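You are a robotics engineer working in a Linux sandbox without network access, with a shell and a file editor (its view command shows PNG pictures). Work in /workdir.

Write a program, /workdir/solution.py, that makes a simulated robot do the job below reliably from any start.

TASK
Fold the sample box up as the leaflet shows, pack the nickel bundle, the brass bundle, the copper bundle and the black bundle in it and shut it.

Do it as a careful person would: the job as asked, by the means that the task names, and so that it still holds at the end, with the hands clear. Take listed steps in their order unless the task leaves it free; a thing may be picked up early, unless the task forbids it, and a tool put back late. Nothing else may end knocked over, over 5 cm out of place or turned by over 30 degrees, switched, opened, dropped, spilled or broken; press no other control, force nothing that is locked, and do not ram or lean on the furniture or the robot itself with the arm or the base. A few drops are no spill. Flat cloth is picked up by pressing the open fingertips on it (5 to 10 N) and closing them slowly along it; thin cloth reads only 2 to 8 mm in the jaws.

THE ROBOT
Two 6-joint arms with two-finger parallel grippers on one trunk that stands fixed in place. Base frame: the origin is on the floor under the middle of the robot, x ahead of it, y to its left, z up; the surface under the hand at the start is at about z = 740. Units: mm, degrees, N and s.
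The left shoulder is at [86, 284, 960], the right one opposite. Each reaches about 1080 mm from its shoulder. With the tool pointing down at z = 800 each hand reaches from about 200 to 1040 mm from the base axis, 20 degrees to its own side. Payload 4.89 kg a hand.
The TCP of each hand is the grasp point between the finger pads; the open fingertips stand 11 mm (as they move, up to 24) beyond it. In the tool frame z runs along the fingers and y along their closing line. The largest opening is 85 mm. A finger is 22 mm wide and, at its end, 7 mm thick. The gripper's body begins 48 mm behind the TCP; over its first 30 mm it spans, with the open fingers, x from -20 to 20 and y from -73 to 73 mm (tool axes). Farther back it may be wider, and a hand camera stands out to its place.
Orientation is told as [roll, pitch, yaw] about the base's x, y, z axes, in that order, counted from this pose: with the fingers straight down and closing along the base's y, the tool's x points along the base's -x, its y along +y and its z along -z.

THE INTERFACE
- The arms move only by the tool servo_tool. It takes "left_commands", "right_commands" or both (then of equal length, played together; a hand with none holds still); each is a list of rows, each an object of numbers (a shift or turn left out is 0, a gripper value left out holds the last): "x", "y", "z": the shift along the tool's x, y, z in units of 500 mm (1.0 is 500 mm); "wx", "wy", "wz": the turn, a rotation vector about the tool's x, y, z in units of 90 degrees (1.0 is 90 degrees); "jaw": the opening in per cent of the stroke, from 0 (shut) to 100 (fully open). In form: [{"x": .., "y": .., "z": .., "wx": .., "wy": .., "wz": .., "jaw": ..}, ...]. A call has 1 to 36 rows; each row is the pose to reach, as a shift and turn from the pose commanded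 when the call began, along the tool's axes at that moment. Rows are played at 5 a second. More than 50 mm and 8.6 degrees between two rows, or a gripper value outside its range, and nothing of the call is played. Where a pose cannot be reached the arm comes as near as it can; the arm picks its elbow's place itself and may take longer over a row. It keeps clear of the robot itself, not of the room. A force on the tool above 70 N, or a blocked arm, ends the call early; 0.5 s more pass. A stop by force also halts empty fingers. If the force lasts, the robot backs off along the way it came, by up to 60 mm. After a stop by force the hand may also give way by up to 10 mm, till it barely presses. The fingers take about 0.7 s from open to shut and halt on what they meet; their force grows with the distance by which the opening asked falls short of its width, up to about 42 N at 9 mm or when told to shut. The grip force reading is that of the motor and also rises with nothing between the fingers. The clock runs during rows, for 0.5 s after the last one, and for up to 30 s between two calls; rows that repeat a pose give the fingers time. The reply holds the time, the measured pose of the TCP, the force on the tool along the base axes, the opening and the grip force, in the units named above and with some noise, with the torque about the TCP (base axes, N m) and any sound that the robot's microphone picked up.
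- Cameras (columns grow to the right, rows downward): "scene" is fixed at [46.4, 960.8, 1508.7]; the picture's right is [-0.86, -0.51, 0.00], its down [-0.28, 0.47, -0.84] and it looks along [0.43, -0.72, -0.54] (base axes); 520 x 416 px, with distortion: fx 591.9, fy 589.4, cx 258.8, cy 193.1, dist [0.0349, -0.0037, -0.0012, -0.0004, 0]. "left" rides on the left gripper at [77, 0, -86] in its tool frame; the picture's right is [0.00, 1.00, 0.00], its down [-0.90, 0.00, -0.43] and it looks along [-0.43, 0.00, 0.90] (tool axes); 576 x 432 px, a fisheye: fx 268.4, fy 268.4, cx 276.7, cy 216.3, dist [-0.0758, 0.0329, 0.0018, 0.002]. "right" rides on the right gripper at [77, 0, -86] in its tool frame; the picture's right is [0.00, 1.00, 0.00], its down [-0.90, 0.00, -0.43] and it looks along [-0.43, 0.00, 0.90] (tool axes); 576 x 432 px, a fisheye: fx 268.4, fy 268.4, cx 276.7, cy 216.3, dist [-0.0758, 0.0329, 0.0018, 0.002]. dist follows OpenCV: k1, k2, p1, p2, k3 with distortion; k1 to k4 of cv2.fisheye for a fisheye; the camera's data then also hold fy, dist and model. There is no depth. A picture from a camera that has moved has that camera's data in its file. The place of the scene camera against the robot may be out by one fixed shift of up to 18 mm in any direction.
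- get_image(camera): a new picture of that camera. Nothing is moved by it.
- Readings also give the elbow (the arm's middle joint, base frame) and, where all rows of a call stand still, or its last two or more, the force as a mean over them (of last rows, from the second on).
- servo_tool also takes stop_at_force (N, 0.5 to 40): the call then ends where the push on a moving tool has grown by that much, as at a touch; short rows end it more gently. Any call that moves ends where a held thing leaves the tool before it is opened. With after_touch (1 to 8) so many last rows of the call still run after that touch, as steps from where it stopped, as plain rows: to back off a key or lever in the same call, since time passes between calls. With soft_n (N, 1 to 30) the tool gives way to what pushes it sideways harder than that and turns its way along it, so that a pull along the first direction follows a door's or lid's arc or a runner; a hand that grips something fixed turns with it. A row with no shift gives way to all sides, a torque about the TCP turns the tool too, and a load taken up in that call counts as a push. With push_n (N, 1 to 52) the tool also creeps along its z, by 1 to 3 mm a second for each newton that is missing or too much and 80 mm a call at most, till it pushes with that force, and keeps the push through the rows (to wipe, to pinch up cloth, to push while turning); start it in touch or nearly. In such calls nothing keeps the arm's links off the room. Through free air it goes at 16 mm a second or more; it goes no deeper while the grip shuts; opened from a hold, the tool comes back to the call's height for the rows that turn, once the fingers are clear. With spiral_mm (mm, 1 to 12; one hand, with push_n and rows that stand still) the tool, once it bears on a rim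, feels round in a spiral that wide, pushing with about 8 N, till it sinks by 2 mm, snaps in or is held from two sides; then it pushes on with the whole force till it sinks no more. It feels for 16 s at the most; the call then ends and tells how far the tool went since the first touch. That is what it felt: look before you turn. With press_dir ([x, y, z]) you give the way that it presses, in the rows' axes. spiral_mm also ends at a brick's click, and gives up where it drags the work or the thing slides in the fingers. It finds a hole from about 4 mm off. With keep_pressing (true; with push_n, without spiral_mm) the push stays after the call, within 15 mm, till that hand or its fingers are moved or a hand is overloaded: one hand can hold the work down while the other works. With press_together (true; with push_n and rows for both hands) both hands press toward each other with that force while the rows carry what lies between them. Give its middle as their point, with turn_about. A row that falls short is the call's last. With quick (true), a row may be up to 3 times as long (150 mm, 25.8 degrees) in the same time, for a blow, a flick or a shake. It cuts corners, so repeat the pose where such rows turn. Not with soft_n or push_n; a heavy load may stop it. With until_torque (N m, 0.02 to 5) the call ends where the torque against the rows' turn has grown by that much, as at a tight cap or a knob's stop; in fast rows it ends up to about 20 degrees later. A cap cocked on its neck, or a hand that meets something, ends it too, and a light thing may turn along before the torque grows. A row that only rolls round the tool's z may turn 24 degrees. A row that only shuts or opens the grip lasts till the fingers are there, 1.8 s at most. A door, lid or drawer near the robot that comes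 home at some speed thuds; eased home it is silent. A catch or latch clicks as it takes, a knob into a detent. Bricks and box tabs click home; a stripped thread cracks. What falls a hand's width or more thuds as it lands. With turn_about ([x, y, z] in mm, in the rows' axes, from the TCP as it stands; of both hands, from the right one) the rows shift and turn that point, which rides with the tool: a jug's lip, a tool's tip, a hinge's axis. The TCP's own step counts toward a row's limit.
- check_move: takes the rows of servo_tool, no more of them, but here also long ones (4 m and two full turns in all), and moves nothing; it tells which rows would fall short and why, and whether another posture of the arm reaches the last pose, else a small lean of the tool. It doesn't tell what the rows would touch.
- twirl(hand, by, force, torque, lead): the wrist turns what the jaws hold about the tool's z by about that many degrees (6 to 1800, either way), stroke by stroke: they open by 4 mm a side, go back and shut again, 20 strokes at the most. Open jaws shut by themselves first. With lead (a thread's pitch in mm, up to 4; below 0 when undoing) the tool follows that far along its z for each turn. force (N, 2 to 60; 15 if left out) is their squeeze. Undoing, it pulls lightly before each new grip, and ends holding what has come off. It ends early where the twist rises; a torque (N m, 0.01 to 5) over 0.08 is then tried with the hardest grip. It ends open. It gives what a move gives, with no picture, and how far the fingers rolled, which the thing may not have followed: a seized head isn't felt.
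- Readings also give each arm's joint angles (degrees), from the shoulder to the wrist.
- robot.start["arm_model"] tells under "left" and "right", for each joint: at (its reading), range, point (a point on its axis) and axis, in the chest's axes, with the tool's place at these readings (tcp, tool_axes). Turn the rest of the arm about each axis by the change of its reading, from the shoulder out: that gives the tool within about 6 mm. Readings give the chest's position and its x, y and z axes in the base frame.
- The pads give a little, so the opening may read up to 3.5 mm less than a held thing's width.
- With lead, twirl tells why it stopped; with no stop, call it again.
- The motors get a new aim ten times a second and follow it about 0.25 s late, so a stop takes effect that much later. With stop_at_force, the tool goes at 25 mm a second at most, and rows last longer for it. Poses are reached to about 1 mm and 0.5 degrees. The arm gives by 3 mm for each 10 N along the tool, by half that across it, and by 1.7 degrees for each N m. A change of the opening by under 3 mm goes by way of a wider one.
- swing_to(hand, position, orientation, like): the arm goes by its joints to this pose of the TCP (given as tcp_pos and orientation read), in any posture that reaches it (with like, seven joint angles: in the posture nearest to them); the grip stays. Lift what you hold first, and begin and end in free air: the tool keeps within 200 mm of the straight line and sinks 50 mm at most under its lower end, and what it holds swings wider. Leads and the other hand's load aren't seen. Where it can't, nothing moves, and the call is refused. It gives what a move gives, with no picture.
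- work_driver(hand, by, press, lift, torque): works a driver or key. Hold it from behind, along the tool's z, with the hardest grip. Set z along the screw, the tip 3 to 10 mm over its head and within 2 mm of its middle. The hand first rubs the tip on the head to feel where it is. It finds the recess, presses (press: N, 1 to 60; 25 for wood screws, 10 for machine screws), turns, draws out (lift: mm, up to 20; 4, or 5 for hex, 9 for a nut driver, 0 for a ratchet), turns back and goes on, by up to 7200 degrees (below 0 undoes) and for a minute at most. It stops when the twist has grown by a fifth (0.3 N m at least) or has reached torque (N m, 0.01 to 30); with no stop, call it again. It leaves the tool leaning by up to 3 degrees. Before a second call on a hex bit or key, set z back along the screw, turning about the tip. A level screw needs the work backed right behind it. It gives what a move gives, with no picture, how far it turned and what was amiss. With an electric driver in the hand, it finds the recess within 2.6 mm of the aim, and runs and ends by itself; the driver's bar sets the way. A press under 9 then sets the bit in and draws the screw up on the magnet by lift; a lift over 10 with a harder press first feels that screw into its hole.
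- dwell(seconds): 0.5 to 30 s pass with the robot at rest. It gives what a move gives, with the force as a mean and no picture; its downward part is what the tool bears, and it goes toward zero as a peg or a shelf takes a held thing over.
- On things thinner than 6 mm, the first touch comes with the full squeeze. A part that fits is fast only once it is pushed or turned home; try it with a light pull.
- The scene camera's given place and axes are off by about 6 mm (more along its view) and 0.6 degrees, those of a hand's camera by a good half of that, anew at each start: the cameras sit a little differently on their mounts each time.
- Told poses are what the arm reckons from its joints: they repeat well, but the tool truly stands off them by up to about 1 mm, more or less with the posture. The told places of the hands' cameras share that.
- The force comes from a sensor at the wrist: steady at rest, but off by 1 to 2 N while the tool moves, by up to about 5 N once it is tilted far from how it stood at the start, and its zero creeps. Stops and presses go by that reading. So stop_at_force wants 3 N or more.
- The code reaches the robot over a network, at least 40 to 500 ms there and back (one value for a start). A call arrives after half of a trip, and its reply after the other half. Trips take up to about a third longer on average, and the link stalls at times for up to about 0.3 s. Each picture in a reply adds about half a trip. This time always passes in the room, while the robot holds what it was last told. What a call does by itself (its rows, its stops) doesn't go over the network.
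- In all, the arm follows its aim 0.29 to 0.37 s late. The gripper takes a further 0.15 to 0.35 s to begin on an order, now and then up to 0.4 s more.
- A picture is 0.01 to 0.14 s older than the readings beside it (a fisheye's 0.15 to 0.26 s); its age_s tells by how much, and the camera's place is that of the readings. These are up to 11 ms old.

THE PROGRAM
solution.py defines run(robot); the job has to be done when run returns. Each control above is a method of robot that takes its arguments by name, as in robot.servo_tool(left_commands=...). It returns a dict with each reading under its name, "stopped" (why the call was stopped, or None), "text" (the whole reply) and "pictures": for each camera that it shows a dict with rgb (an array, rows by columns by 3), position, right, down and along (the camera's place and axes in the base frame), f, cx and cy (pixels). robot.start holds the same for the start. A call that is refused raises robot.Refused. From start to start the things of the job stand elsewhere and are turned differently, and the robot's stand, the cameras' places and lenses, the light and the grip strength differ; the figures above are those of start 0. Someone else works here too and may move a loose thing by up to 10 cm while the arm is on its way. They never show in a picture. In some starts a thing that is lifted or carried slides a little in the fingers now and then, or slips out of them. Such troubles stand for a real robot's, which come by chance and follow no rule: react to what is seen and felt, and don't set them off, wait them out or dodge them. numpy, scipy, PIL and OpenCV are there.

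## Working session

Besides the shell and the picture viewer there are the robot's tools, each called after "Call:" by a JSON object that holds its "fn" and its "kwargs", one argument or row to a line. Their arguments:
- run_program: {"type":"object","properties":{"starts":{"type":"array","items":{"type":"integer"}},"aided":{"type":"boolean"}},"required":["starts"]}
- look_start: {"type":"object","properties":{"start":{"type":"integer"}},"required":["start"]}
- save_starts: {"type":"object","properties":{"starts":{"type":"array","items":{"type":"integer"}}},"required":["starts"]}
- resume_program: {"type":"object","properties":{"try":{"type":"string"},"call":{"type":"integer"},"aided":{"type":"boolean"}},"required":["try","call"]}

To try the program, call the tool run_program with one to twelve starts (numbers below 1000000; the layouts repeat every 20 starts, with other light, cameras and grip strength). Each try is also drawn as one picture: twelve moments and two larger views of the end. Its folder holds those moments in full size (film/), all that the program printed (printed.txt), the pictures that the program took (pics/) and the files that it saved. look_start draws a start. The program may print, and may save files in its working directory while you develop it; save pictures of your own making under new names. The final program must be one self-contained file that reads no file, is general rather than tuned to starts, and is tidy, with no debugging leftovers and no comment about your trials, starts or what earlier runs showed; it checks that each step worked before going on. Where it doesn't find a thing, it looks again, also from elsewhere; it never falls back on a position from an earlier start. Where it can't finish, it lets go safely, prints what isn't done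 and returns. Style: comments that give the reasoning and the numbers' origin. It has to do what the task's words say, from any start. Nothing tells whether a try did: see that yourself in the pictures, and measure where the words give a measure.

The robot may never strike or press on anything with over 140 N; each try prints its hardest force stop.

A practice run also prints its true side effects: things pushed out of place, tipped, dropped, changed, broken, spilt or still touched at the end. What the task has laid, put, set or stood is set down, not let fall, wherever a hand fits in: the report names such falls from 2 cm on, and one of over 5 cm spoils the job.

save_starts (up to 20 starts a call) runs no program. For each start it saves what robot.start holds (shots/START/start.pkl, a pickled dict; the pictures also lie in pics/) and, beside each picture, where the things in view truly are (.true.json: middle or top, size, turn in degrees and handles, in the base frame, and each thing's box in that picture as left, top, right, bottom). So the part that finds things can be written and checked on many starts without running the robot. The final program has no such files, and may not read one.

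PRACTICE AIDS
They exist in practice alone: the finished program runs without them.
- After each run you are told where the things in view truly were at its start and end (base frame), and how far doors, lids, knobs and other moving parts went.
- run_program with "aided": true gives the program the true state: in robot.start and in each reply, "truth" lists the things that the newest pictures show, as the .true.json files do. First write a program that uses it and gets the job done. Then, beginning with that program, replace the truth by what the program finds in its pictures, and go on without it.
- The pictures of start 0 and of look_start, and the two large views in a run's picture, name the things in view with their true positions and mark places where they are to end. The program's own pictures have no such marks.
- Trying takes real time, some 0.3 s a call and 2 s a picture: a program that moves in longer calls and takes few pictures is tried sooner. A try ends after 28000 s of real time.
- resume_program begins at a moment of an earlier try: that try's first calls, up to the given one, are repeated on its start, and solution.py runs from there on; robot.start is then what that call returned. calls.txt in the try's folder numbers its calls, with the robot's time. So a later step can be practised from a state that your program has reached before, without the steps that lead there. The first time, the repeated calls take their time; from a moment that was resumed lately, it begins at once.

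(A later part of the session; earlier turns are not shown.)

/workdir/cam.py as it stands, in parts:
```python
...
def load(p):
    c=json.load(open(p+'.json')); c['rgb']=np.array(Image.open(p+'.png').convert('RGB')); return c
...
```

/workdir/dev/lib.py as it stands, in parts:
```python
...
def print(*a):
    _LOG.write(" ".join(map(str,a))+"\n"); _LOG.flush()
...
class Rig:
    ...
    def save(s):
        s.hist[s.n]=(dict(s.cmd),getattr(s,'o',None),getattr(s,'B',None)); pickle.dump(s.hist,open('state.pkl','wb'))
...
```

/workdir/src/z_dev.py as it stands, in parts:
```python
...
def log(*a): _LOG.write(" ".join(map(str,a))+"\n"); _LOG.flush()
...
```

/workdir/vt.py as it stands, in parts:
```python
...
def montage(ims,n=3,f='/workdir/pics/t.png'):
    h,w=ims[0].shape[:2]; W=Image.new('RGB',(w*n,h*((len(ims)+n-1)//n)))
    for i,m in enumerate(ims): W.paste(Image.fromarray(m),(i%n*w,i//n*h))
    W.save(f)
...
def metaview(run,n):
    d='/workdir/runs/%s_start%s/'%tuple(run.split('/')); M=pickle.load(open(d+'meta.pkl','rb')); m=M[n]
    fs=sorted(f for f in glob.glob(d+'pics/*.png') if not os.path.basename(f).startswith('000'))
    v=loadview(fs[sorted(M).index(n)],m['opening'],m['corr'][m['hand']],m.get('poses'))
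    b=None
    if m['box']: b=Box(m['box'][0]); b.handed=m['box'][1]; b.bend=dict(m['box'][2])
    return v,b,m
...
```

View /workdir/pics/t.png

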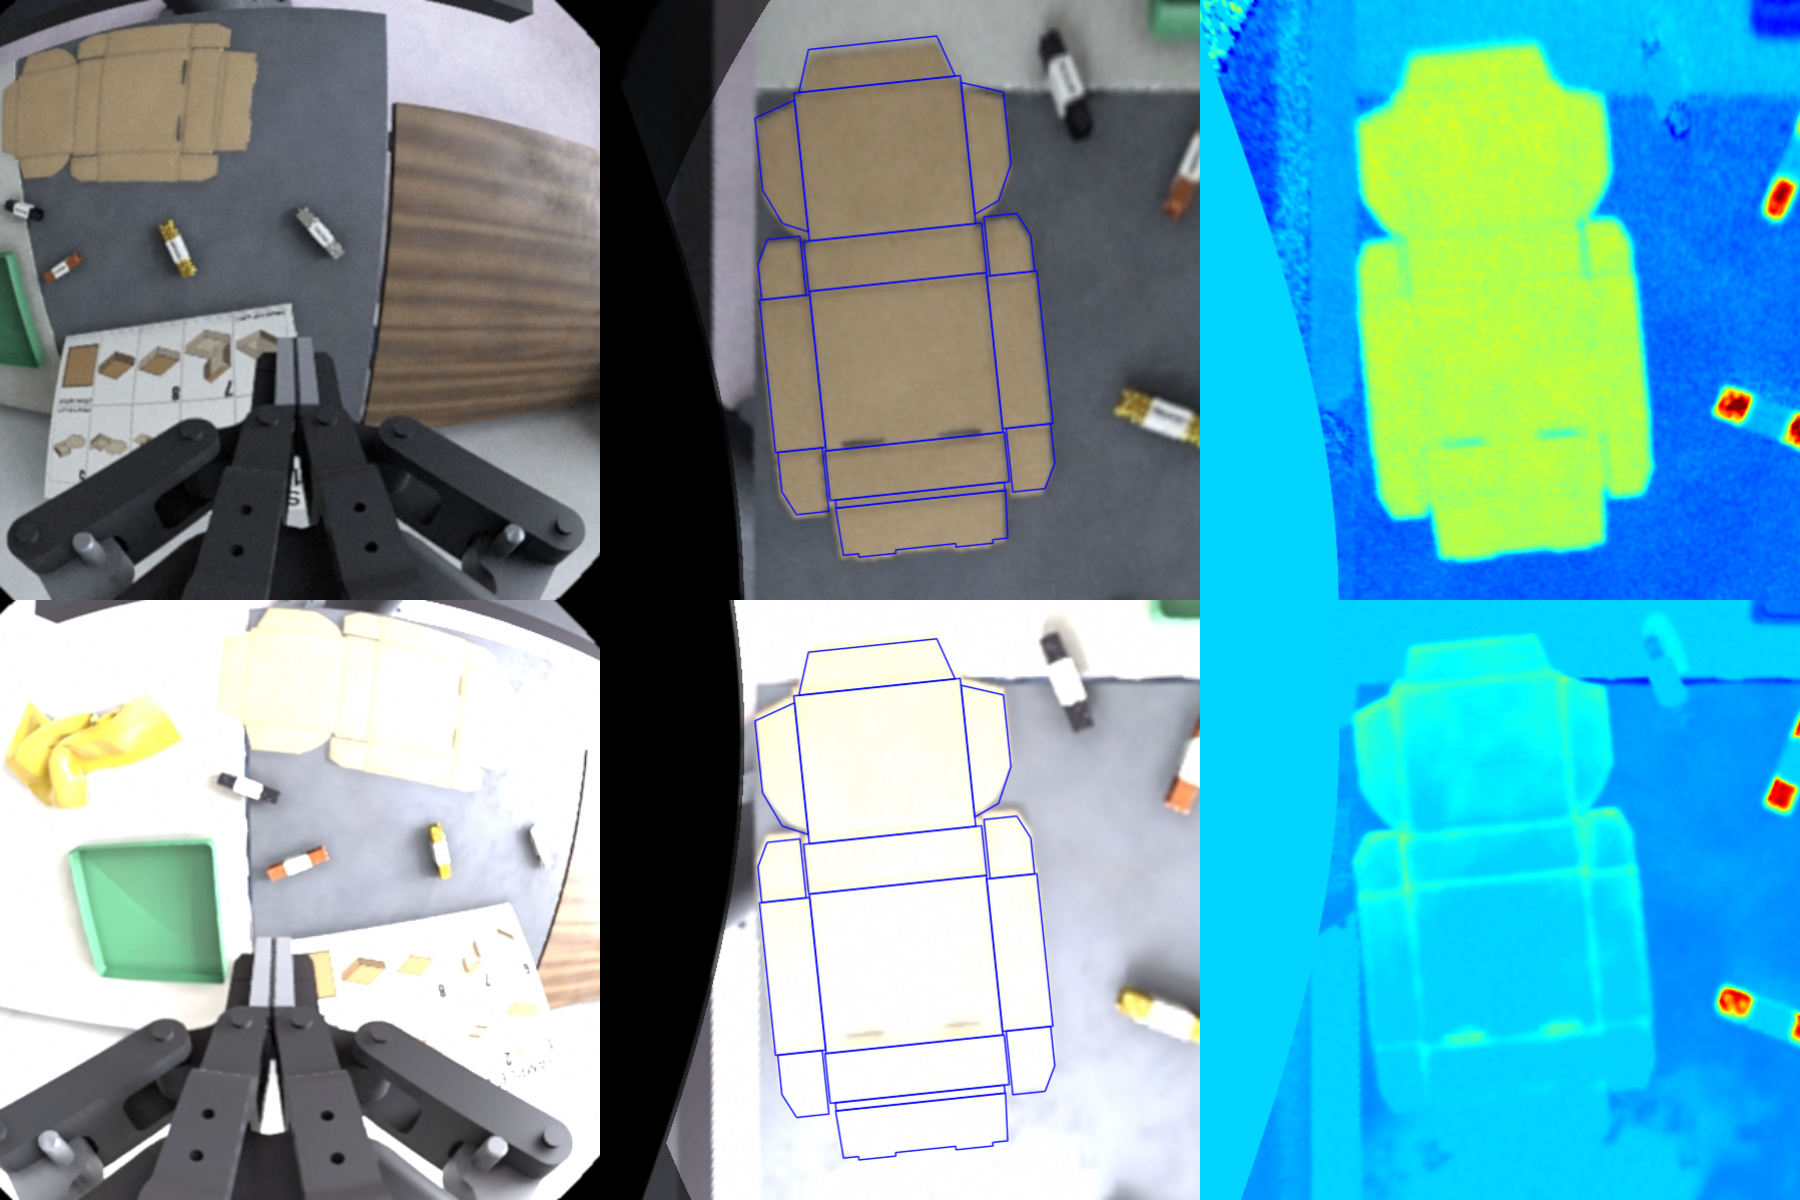

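```bash
cd /workdir; ls shots | tr '\n' ' '; ls runs/033_start18/pics | tr '\n' ' '; python - <<'E'
from PIL import Image
import glob,numpy as np
fs=sorted(glob.glob('runs/033_start18/pics/*.png'))
W=Image.new('RGB',(384*4,288*3))
for i,f in enumerate(fs[:12]): W.paste(Image.open(f).resize((384,288)),(i%4*384,i//4*288))
W.save('pics/t.png')
for s in sorted(glob.glob('shots/*'),key=lambda s:int(s.split('/')[1])):
    o=s
    for c in('scene','left','right'):
        a=np.array(Image.open(glob.glob(s+'/pics/*%s.png'%c)[0]).convert('RGB')); o+='  %s mean %3d sat %.2f'%(c,a.mean(),(a.max(-1)>=253).mean())
    print(o)
E
```

```text
0 1 10 11 12 13 14 15 16 17 18 19 2 3 4 5 6 7 8 9 000_left.json 000_left.png 000_right.json 000_right.png 000_scene.json 000_scene.png 002_left.json 002_left.png 003_right.json 003_right.png 006_left.json 006_left.png 007_right.json 007_right.png 010_left.json 010_left.png 011_right.json 011_right.png 016_left.json 016_left.png 017_right.json 017_right.png shots/0  scene mean 120 sat 0.14  left mean  99 sat 0.00  right mean 101 sat 0.00
shots/1  scene mean 115 sat 0.00  left mean 101 sat 0.00  right mean  98 sat 0.00
shots/2  scene mean 109 sat 0.00  left mean 104 sat 0.02  right mean  92 sat 0.00
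shots/3  scene mean 100 sat 0.02  left mean  96 sat 0.00  right mean  84 sat 0.00
shots/4  scene mean 118 sat 0.02  left mean 110 sat 0.00  right mean  86 sat 0.00
shots/5  scene mean 109 sat 0.01  left mean  86 sat 0.00  right mean  66 sat 0.00
shots/6  scene mean 115 sat 0.00  left mean  83 sat 0.00  right mean  95 sat 0.00
shots/7  scene mean 106 sat 0.00  left mean 109 sat 0.07  right mean 102 sat 0.01
shots/8  scene mean 113 sat 0.01  left mean  87 sat 0.00  right mean  99 sat 0.00
shots/9  scene mean 116 sat 0.00  left mean 115 sat 0.05  right mean 108 sat 0.00
shots/10  scene mean 106 sat 0.00  left mean 107 sat 0.00  right mean 107 sat 0.01
shots/11  scene mean 117 sat 0.04  left mean  91 sat 0.01  right mean  77 sat 0.00
shots/12  scene mean 114 sat 0.02  left mean 101 sat 0.00  right mean  97 sat 0.03
shots/13  scene mean 113 sat 0.00  left mean 113 sat 0.06  right mean 113 sat 0.02
shots/14  scene mean 116 sat 0.00  left mean 109 sat 0.00  right mean  79 sat 0.00
shots/15  scene mean 128 sat 0.00  left mean  99 sat 0.00  right mean 117 sat 0.03
shots/16  scene mean 112 sat 0.00  left mean  85 sat 0.00  right mean 114 sat 0.05
shots/17  scene mean 108 sat 0.07  left mean  83 sat 0.00  right mean  91 sat 0.00
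shots/18  scene mean  95 sat 0.03  left mean  96 sat 0.00  right mean 180 sat 0.43
shots/19  scene mean 138 sat 0.10  left mean  98 sat 0.01  right mean 105 sat 0.02
```

View /workdir/pics/t.png

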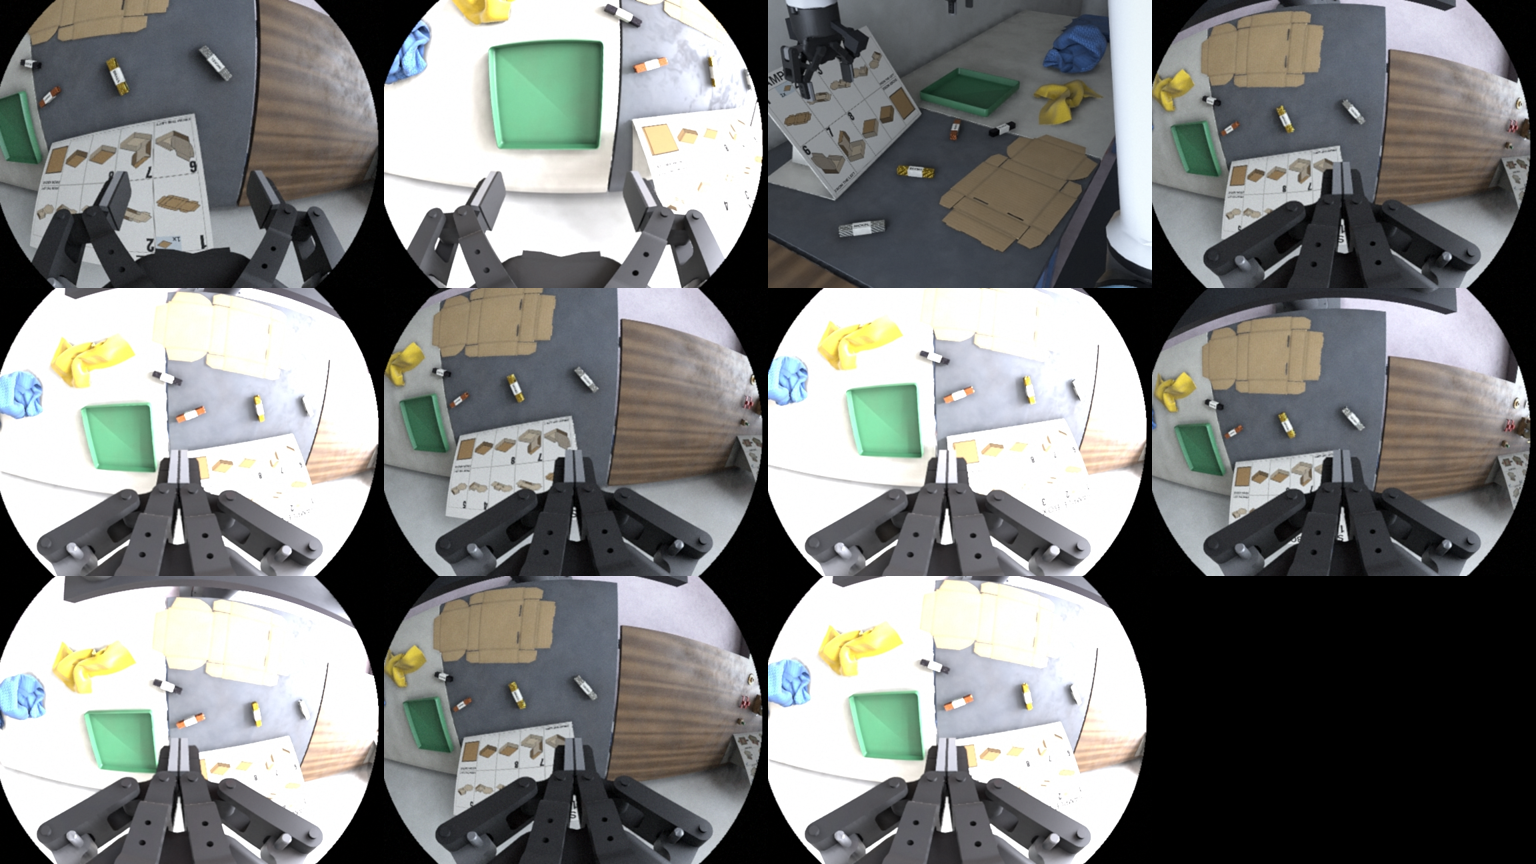

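Call:
{"fn": "save_starts", "kwargs": {
  "starts": [100,101,102,103,104,105,106,107,108,109,110,111,112,113,114,115,116,117,118,119]
}}

```text
shots/100: start.pkl, pics/000_scene.true.json, pics/000_right.true.json, pics/000_left.true.json
shots/101: start.pkl, pics/000_scene.true.json, pics/000_right.true.json, pics/000_left.true.json
shots/102: start.pkl, pics/000_scene.true.json, pics/000_right.true.json, pics/000_left.true.json
shots/103: start.pkl, pics/000_scene.true.json, pics/000_right.true.json, pics/000_left.true.json
shots/104: start.pkl, pics/000_scene.true.json, pics/000_right.true.json, pics/000_left.true.json
shots/105: start.pkl, pics/000_scene.true.json, pics/000_right.true.json, pics/000_left.true.json
shots/106: start.pkl, pics/000_scene.true.json, pics/000_right.true.json, pics/000_left.true.json
shots/107: start.pkl, pics/000_scene.true.json, pics/000_right.true.json, pics/000_left.true.json
shots/108: start.pkl, pics/000_scene.true.json, pics/000_right.true.json, pics/000_left.true.json
shots/109: start.pkl, pics/000_scene.true.json, pics/000_right.true.json, pics/000_left.true.json
shots/110: start.pkl, pics/000_scene.true.json, pics/000_right.true.json, pics/000_left.true.json
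shots/111: start.pkl, pics/000_scene.true.json, pics/000_right.true.json, pics/000_left.true.json
shots/112: start.pkl, pics/000_scene.true.json, pics/000_right.true.json, pics/000_left.true.json
shots/113: start.pkl, pics/000_scene.true.json, pics/000_right.true.json, pics/000_left.true.json
shots/114: start.pkl, pics/000_scene.true.json, pics/000_right.true.json, pics/000_left.true.json
shots/115: start.pkl, pics/000_scene.true.json, pics/000_right.true.json, pics/000_left.true.json
shots/116: start.pkl, pics/000_scene.true.json, pics/000_right.true.json, pics/000_left.true.json
shots/117: start.pkl, pics/000_scene.true.json, pics/000_right.true.json, pics/000_left.true.json
shots/118: start.pkl, pics/000_scene.true.json, pics/000_right.true.json, pics/000_left.true.json
shots/119: start.pkl, pics/000_scene.true.json, pics/000_right.true.json, pics/000_left.true.json
```

Call:
{"fn": "save_starts", "kwargs": {
  "starts": [120,121,122,123,124,125,126,127,128,129,130,131,132,133,134,135,136,137,138,139]
}}

```text
shots/120: start.pkl, pics/000_scene.true.json, pics/000_right.true.json, pics/000_left.true.json
shots/121: start.pkl, pics/000_scene.true.json, pics/000_right.true.json, pics/000_left.true.json
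shots/122: start.pkl, pics/000_scene.true.json, pics/000_right.true.json, pics/000_left.true.json
shots/123: start.pkl, pics/000_scene.true.json, pics/000_right.true.json, pics/000_left.true.json
shots/124: start.pkl, pics/000_scene.true.json, pics/000_right.true.json, pics/000_left.true.json
shots/125: start.pkl, pics/000_scene.true.json, pics/000_right.true.json, pics/000_left.true.json
shots/126: start.pkl, pics/000_scene.true.json, pics/000_right.true.json, pics/000_left.true.json
shots/127: start.pkl, pics/000_scene.true.json, pics/000_right.true.json, pics/000_left.true.json
shots/128: start.pkl, pics/000_scene.true.json, pics/000_right.true.json, pics/000_left.true.json
shots/129: start.pkl, pics/000_scene.true.json, pics/000_right.true.json, pics/000_left.true.json
shots/130: start.pkl, pics/000_scene.true.json, pics/000_right.true.json, pics/000_left.true.json
shots/131: start.pkl, pics/000_scene.true.json, pics/000_right.true.json, pics/000_left.true.json
shots/132: start.pkl, pics/000_scene.true.json, pics/000_right.true.json, pics/000_left.true.json
shots/133: start.pkl, pics/000_scene.true.json, pics/000_right.true.json, pics/000_left.true.json
shots/134: start.pkl, pics/000_scene.true.json, pics/000_right.true.json, pics/000_left.true.json
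shots/135: start.pkl, pics/000_scene.true.json, pics/000_right.true.json, pics/000_left.true.json
shots/136: start.pkl, pics/000_scene.true.json, pics/000_right.true.json, pics/000_left.true.json
shots/137: start.pkl, pics/000_scene.true.json, pics/000_right.true.json, pics/000_left.true.json
shots/138: start.pkl, pics/000_scene.true.json, pics/000_right.true.json, pics/000_left.true.json
shots/139: start.pkl, pics/000_scene.true.json, pics/000_right.true.json, pics/000_left.true.json
```

Call:
{"fn": "save_starts", "kwargs": {
  "starts": [140,141,142,143,144,145,146,147,148,149,150,151,152,153,154,155,156,157,158,159]
}}

```text
shots/140: start.pkl, pics/000_scene.true.json, pics/000_right.true.json, pics/000_left.true.json
shots/141: start.pkl, pics/000_scene.true.json, pics/000_right.true.json, pics/000_left.true.json
shots/142: start.pkl, pics/000_scene.true.json, pics/000_right.true.json, pics/000_left.true.json
shots/143: start.pkl, pics/000_scene.true.json, pics/000_right.true.json, pics/000_left.true.json
shots/144: start.pkl, pics/000_scene.true.json, pics/000_right.true.json, pics/000_left.true.json
shots/145: start.pkl, pics/000_scene.true.json, pics/000_right.true.json, pics/000_left.true.json
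shots/146: start.pkl, pics/000_scene.true.json, pics/000_right.true.json, pics/000_left.true.json
shots/147: start.pkl, pics/000_scene.true.json, pics/000_right.true.json, pics/000_left.true.json
shots/148: start.pkl, pics/000_scene.true.json, pics/000_right.true.json, pics/000_left.true.json
shots/149: start.pkl, pics/000_scene.true.json, pics/000_right.true.json, pics/000_left.true.json
shots/150: start.pkl, pics/000_scene.true.json, pics/000_right.true.json, pics/000_left.true.json
shots/151: start.pkl, pics/000_scene.true.json, pics/000_right.true.json, pics/000_left.true.json
shots/152: start.pkl, pics/000_scene.true.json, pics/000_right.true.json, pics/000_left.true.json
shots/153: start.pkl, pics/000_scene.true.json, pics/000_right.true.json, pics/000_left.true.json
shots/154: start.pkl, pics/000_scene.true.json, pics/000_right.true.json, pics/000_left.true.json
shots/155: start.pkl, pics/000_scene.true.json, pics/000_right.true.json, pics/000_left.true.json
shots/156: start.pkl, pics/000_scene.true.json, pics/000_right.true.json, pics/000_left.true.json
shots/157: start.pkl, pics/000_scene.true.json, pics/000_right.true.json, pics/000_left.true.json
shots/158: start.pkl, pics/000_scene.true.json, pics/000_right.true.json, pics/000_left.true.json
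shots/159: start.pkl, pics/000_scene.true.json, pics/000_right.true.json, pics/000_left.true.json
```

```bash
cd /workdir; python - <<'E'
from PIL import Image
import glob,numpy as np
R=[]
for s in sorted(glob.glob('shots/*'),key=lambda s:int(s.split('/')[1])):
    for c in('scene','left','right'):
        f=glob.glob(s+'/pics/*%s.png'%c)[0]; a=np.array(Image.open(f).convert('RGB')); R.append((a.mean(),(a.max(-1)>=253).mean(),s[6:],c,f))
H=sorted(r for r in R if r[3]!='scene')
print(len(H)); print([('%d %.2f %s %s'%r[:4]) for r in H[:6]]); print([('%d %.2f %s %s'%r[:4]) for r in H[-14:]])
S=sorted(r for r in R if r[3]=='scene'); print([('%d %.2f %s'%r[:3]) for r in S[:3]+S[-5:]])
W=Image.new('RGB',(384*4,288*3))
for i,r in enumerate(H[:4]+H[-8:]): W.paste(Image.open(r[4]).resize((384,288)),(i%4*384,i//4*288))
W.save('pics/t.png')
E
```

```text
160
['66 0.00 5 right', '70 0.00 102 left', '72 0.00 105 right', '77 0.00 11 right', '78 0.00 112 right', '79 0.00 14 right']
['113 0.06 13 left', '113 0.02 13 right', '114 0.02 139 right', '114 0.05 16 right', '114 0.03 128 right', '115 0.05 9 left', '115 0.04 152 right', '117 0.03 15 right', '118 0.06 140 right', '120 0.08 120 left', '120 0.02 113 right', '121 0.00 145 left', '124 0.01 138 left', '180 0.43 18 right']
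['81 0.00 102', '88 0.00 125', '88 0.01 105', '132 0.02 135', '132 0.05 139', '134 0.09 137', '135 0.04 106', '138 0.10 19']
```

View /workdir/pics/t.png

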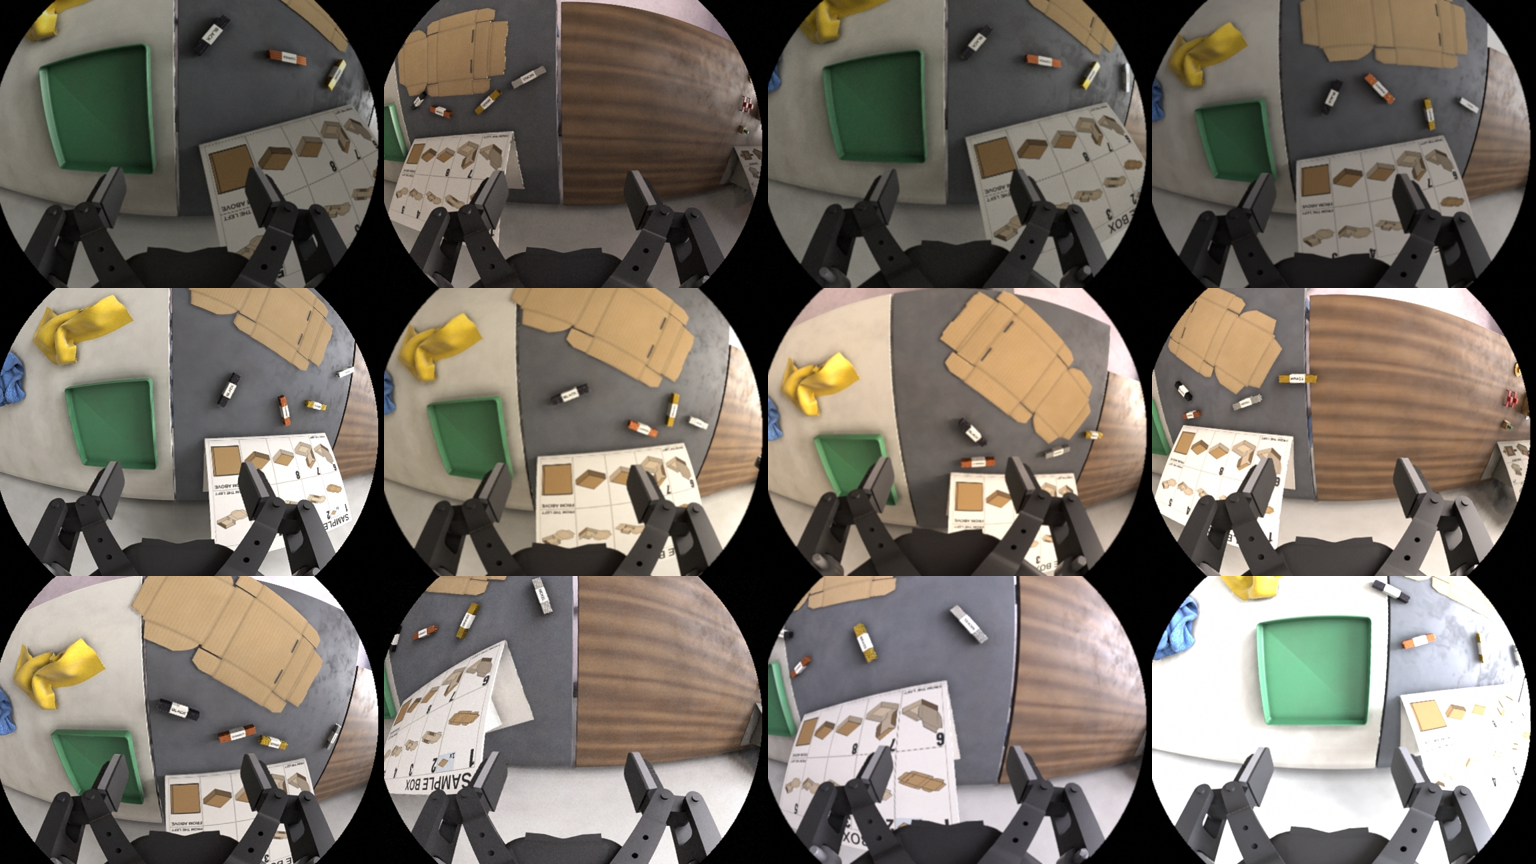

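```bash
cd /workdir; python - <<'E'
import json
T=json.load(open('shots/0/pics/000_scene.true.json'))
T=T if isinstance(T,list) else T.get('things',T)
for t in T:
    if any(k in t['name'] for k in('box lid','back wall','nickel')) or t['name']=='sample box': print({k:v for k,v in t.items() if k not in('box',)})
E
ls runs/033_start14; grep -n "pack:.*LOOK" runs/033_start14/log.txt runs/033_start5/log.txt | cut -c1-90; cat > t10.py <<'E'
from vt import *
ims=[]
for r in('033/14','033/5'):
    M=pickle.load(open('runs/%s_start%s/meta.pkl'%tuple(r.split('/')),'rb')); ks=[k for k,m in M.items() if m['where'][-1]=='pack']
    for n in ks[1::2]:
        v,b,m=metaview(r,n); ims.append(v.picture['rgb'][:, 72:504])
montage(ims,4)
E
python t10.py
```

```text
{'name': 'sample box', 'centre': [458.0, -19.0, 741.0], 'size': [153.0, 138.0, 3.0], 'yaw': -35.0, 'tilt': 0, 'foot_top_z': [740.0, 743.0]}
{'name': 'nickel bundle', 'centre': [695.0, 134.0, 749.0], 'size': [17.0, 86.0, 18.0], 'yaw': 13.0, 'tilt': 0, 'foot_top_z': [740.0, 758.0]}
{'name': 'sample box lid flap', 'centre': [607.0, 191.0, 741.0], 'handles': [[612.0, 199.0, 741.0]], 'moves': 'turns', 'axis': [0.82, -0.58, 0.0], 'pivot': [597.0, 177.0, 741.0], 'now': 0.0, 'shut_open': [90.0, 0.0]}
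{'name': 'sample box lid', 'centre': [560.0, 125.0, 741.0], 'moves': 'turns', 'axis': [0.82, -0.58, 0.0], 'pivot': [523.0, 73.0, 741.0], 'now': 0.0, 'shut_open': [90.0, 0.0]}
calls.txt
film
film.png
log.txt
meta.pkl
pics
printed.txt
solution.py
state.pkl
runs/033_start14/log.txt:287:#227 563s pack:1195 LOOK |  
runs/033_start14/log.txt:293:#232 571s pack:1207 LOOK |  
runs/033_start14/log.txt:303:#240 590s pack:1195 LOOK |  
runs/033_start14/log.txt:311:#247 602s pack:1207 LOOK |  
runs/033_start14/log.txt:321:#255 623s pack:1195 LOOK |  
runs/033_start14/log.txt:327:#260 632s pack:1207 LOOK |  
runs/033_start14/log.txt:337:#268 648s pack:1195 LOOK |  
runs/033_start14/log.txt:343:#273 657s pack:1207 LOOK |  
runs/033_start5/log.txt:308:#246 569s pack:1195 LOOK |  
runs/033_start5/log.txt:314:#251 577s pack:1207 LOOK |  
runs/033_start5/log.txt:324:#259 589s pack:1195 LOOK |  
runs/033_start5/log.txt:332:#266 600s pack:1207 LOOK |  
runs/033_start5/log.txt:342:#274 612s pack:1195 LOOK |  
runs/033_start5/log.txt:348:#279 620s pack:1207 LOOK |  
runs/033_start5/log.txt:358:#287 635s pack:1195 LOOK |  
runs/033_start5/log.txt:364:#292 643s pack:1207 LOOK |  
```

View /workdir/pics/t.png

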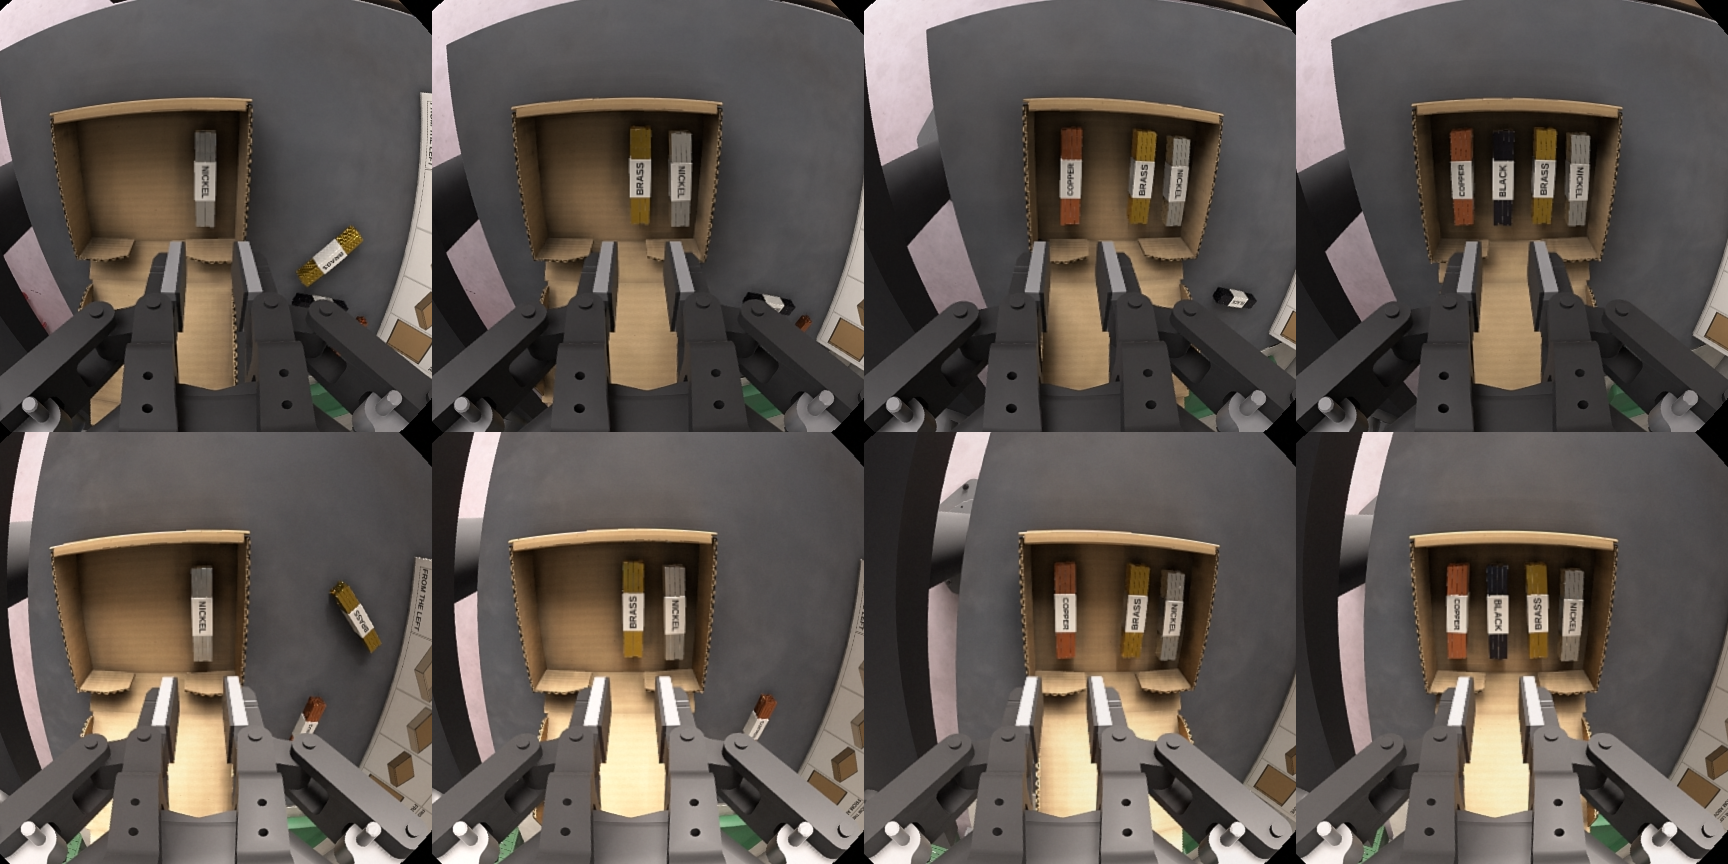

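```bash
cd /workdir; python - <<'E'
import re,glob,numpy as np
for f in sorted(glob.glob('runs/03[0-3]_start*/log.txt')):
    last={}; out=[]; step=None
    for l in open(f):
        if l.startswith('== step'): step=int(l.split()[2])
        for n,x,y in re.findall(r'(box|nickel|brass|copper|black)=(-?\d+),(-?\d+)',l):
            p=np.array([int(x),int(y)])
            if n in last and np.linalg.norm(p-last[n])>7 and not (n!='box' and step==15+['nickel','brass','copper','black'].index(n)) and not (n=='box' and 'make_room' in l) and step<19:
                out.append('%s s%d %s %s'%(n,step,l.split()[0],p-last[n]))
            last[n]=p
    print(f[5:-8],out)
E
W=140 ./P 033/14 16 20
```

```text
030_start0 []
030_start13 []
== step 16 call 232 pack the brass bundle  [571s/888]
#233 577s find:1161  F(-187.1,91.0,131.1) F(1,0,0) j38.1 |  
#234 577s find:1162 LOOK |  
  bundles  black err[ 1.3 -1.  -0.8] brass err[2.  2.8 1. ]
#235 579s pack:1179  F(-187.2,86.7,33.0) F(1,1,0) j38.1 |  
#236 581s pack:1180  F(-187.3,87.1,8.6) F(1,0,0) j38.1 |  
#237 582s pack:1182  F(-187.3,87.1,7.2) F(1,1,0) j17.3 |  
#238 585s pack:1193  F(-187.3,-11.3,74.8) F(0,1,-2) j17.3 | brass=603,57,816 
#239 590s pack:1194  F(-5.2,2.8,100.0) F(0,0,-2) j17.3 | brass=423,68,842 
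#240 590s pack:1195 LOOK |  
  fit 1.00 [418.2  67.7 264.3] err(-1.1,-1.8,0.3)
#241 592s pack:1197  F(-5.1,3.0,55.1) F(0,0,-2) j17.3 | brass=423,68,797 
#242 595s pack:1199  F(-5.0,2.5,13.8) F(1,-0,-2) j17.3 | brass=423,68,755 
#243 596s pack:1200  F(-18.6,2.7,15.0) F(1,-0,-2) j17.3 | nickel=466,61,752 brass=437,67,756 
#244 598s pack:1202  F(-18.6,2.4,10.5) F(1,1,-1) j17.3 | brass=437,67,752 STOP row 2 (left hand): the force on the tool changed by as much a
#245 600s pack:1203  F(-18.6,2.5,10.8) F(1,0,0) j22.1 | nickel=471,61,752 
#246 602s pack:1204  F(-17.3,3.2,129.9) F(0,-0,-0) j22.1 |  
#247 602s pack:1207 LOOK |  
== step 17 call 247 pack the copper bundle  [602s/941]Traceback (most recent call last):
  File "<stdin>", line 8, in <module>
TypeError: '<' not supported between instances of 'NoneType' and 'int'
```

```bash
cd /workdir; cat > moved.py <<'E'
import re,glob,sys,numpy as np
for f in sorted(sum([glob.glob('runs/%s_start*/log.txt'%r) for r in sys.argv[1:]],[])):
    last={}; out=[]; step=0
    for l in open(f):
        if l.startswith('== step'): step=int(l.split()[2])
        for n,x,y in re.findall(r'(box|nickel|brass|copper|black)=(-?\d+),(-?\d+)',l):
            p=np.array([int(x),int(y)])
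            if n in last and np.linalg.norm(p-last[n])>9 and not (n!='box' and step==15+['nickel','brass','copper','black'].index(n)) and not (n=='box' and 'make_room' in l) and step<19:
                out.append('%s s%d %s %s'%(n,step,l.split()[0],p-last[n]))
            last[n]=p
    if out: print(f[5:-8],out)
E
python moved.py 031 032 033; ls runs | tr '\n' ' '
```

```text
031_start0 ['box s9 #154 [-9 -5]', 'box s9 #155 [ -26 -180]', 'box s9 #158 [3 9]', 'box s9 #161 [-14 -31]', 'box s9 #168 [28 48]', 'box s9 #171 [-10  22]']
032_start0 ['box s9 #150 [  0 -10]']
032_start14 ['box s9 #135 [-5  8]', 'box s9 #136 [ 27 201]', 'box s9 #141 [-15  24]', 'box s9 #149 [ -8 -92]', 'box s9 #150 [ 3 -9]', 'box s9 #152 [-73  89]']
002_start11 003_start11 004_start14 005_start14 006_start14 007_start14 008_start14 009_start14 010_start14 011_start14 012_start14 013_start14 014_start14 015_start14 016_start14 017_start14 018_start14 019_start14 020_start14 021_start14 022_start14 023_start14 024_start14 025_start14 026_start14 027_start14 028_start14 029_start14 030_start0 030_start13 030_start17 031_start0 031_start14 031_start17 032_start0 032_start14 032_start17 032_start2 032_start3 032_start5 033_start1 033_start10 033_start14 033_start17 033_start18 033_start3 033_start5 033_start6 
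```

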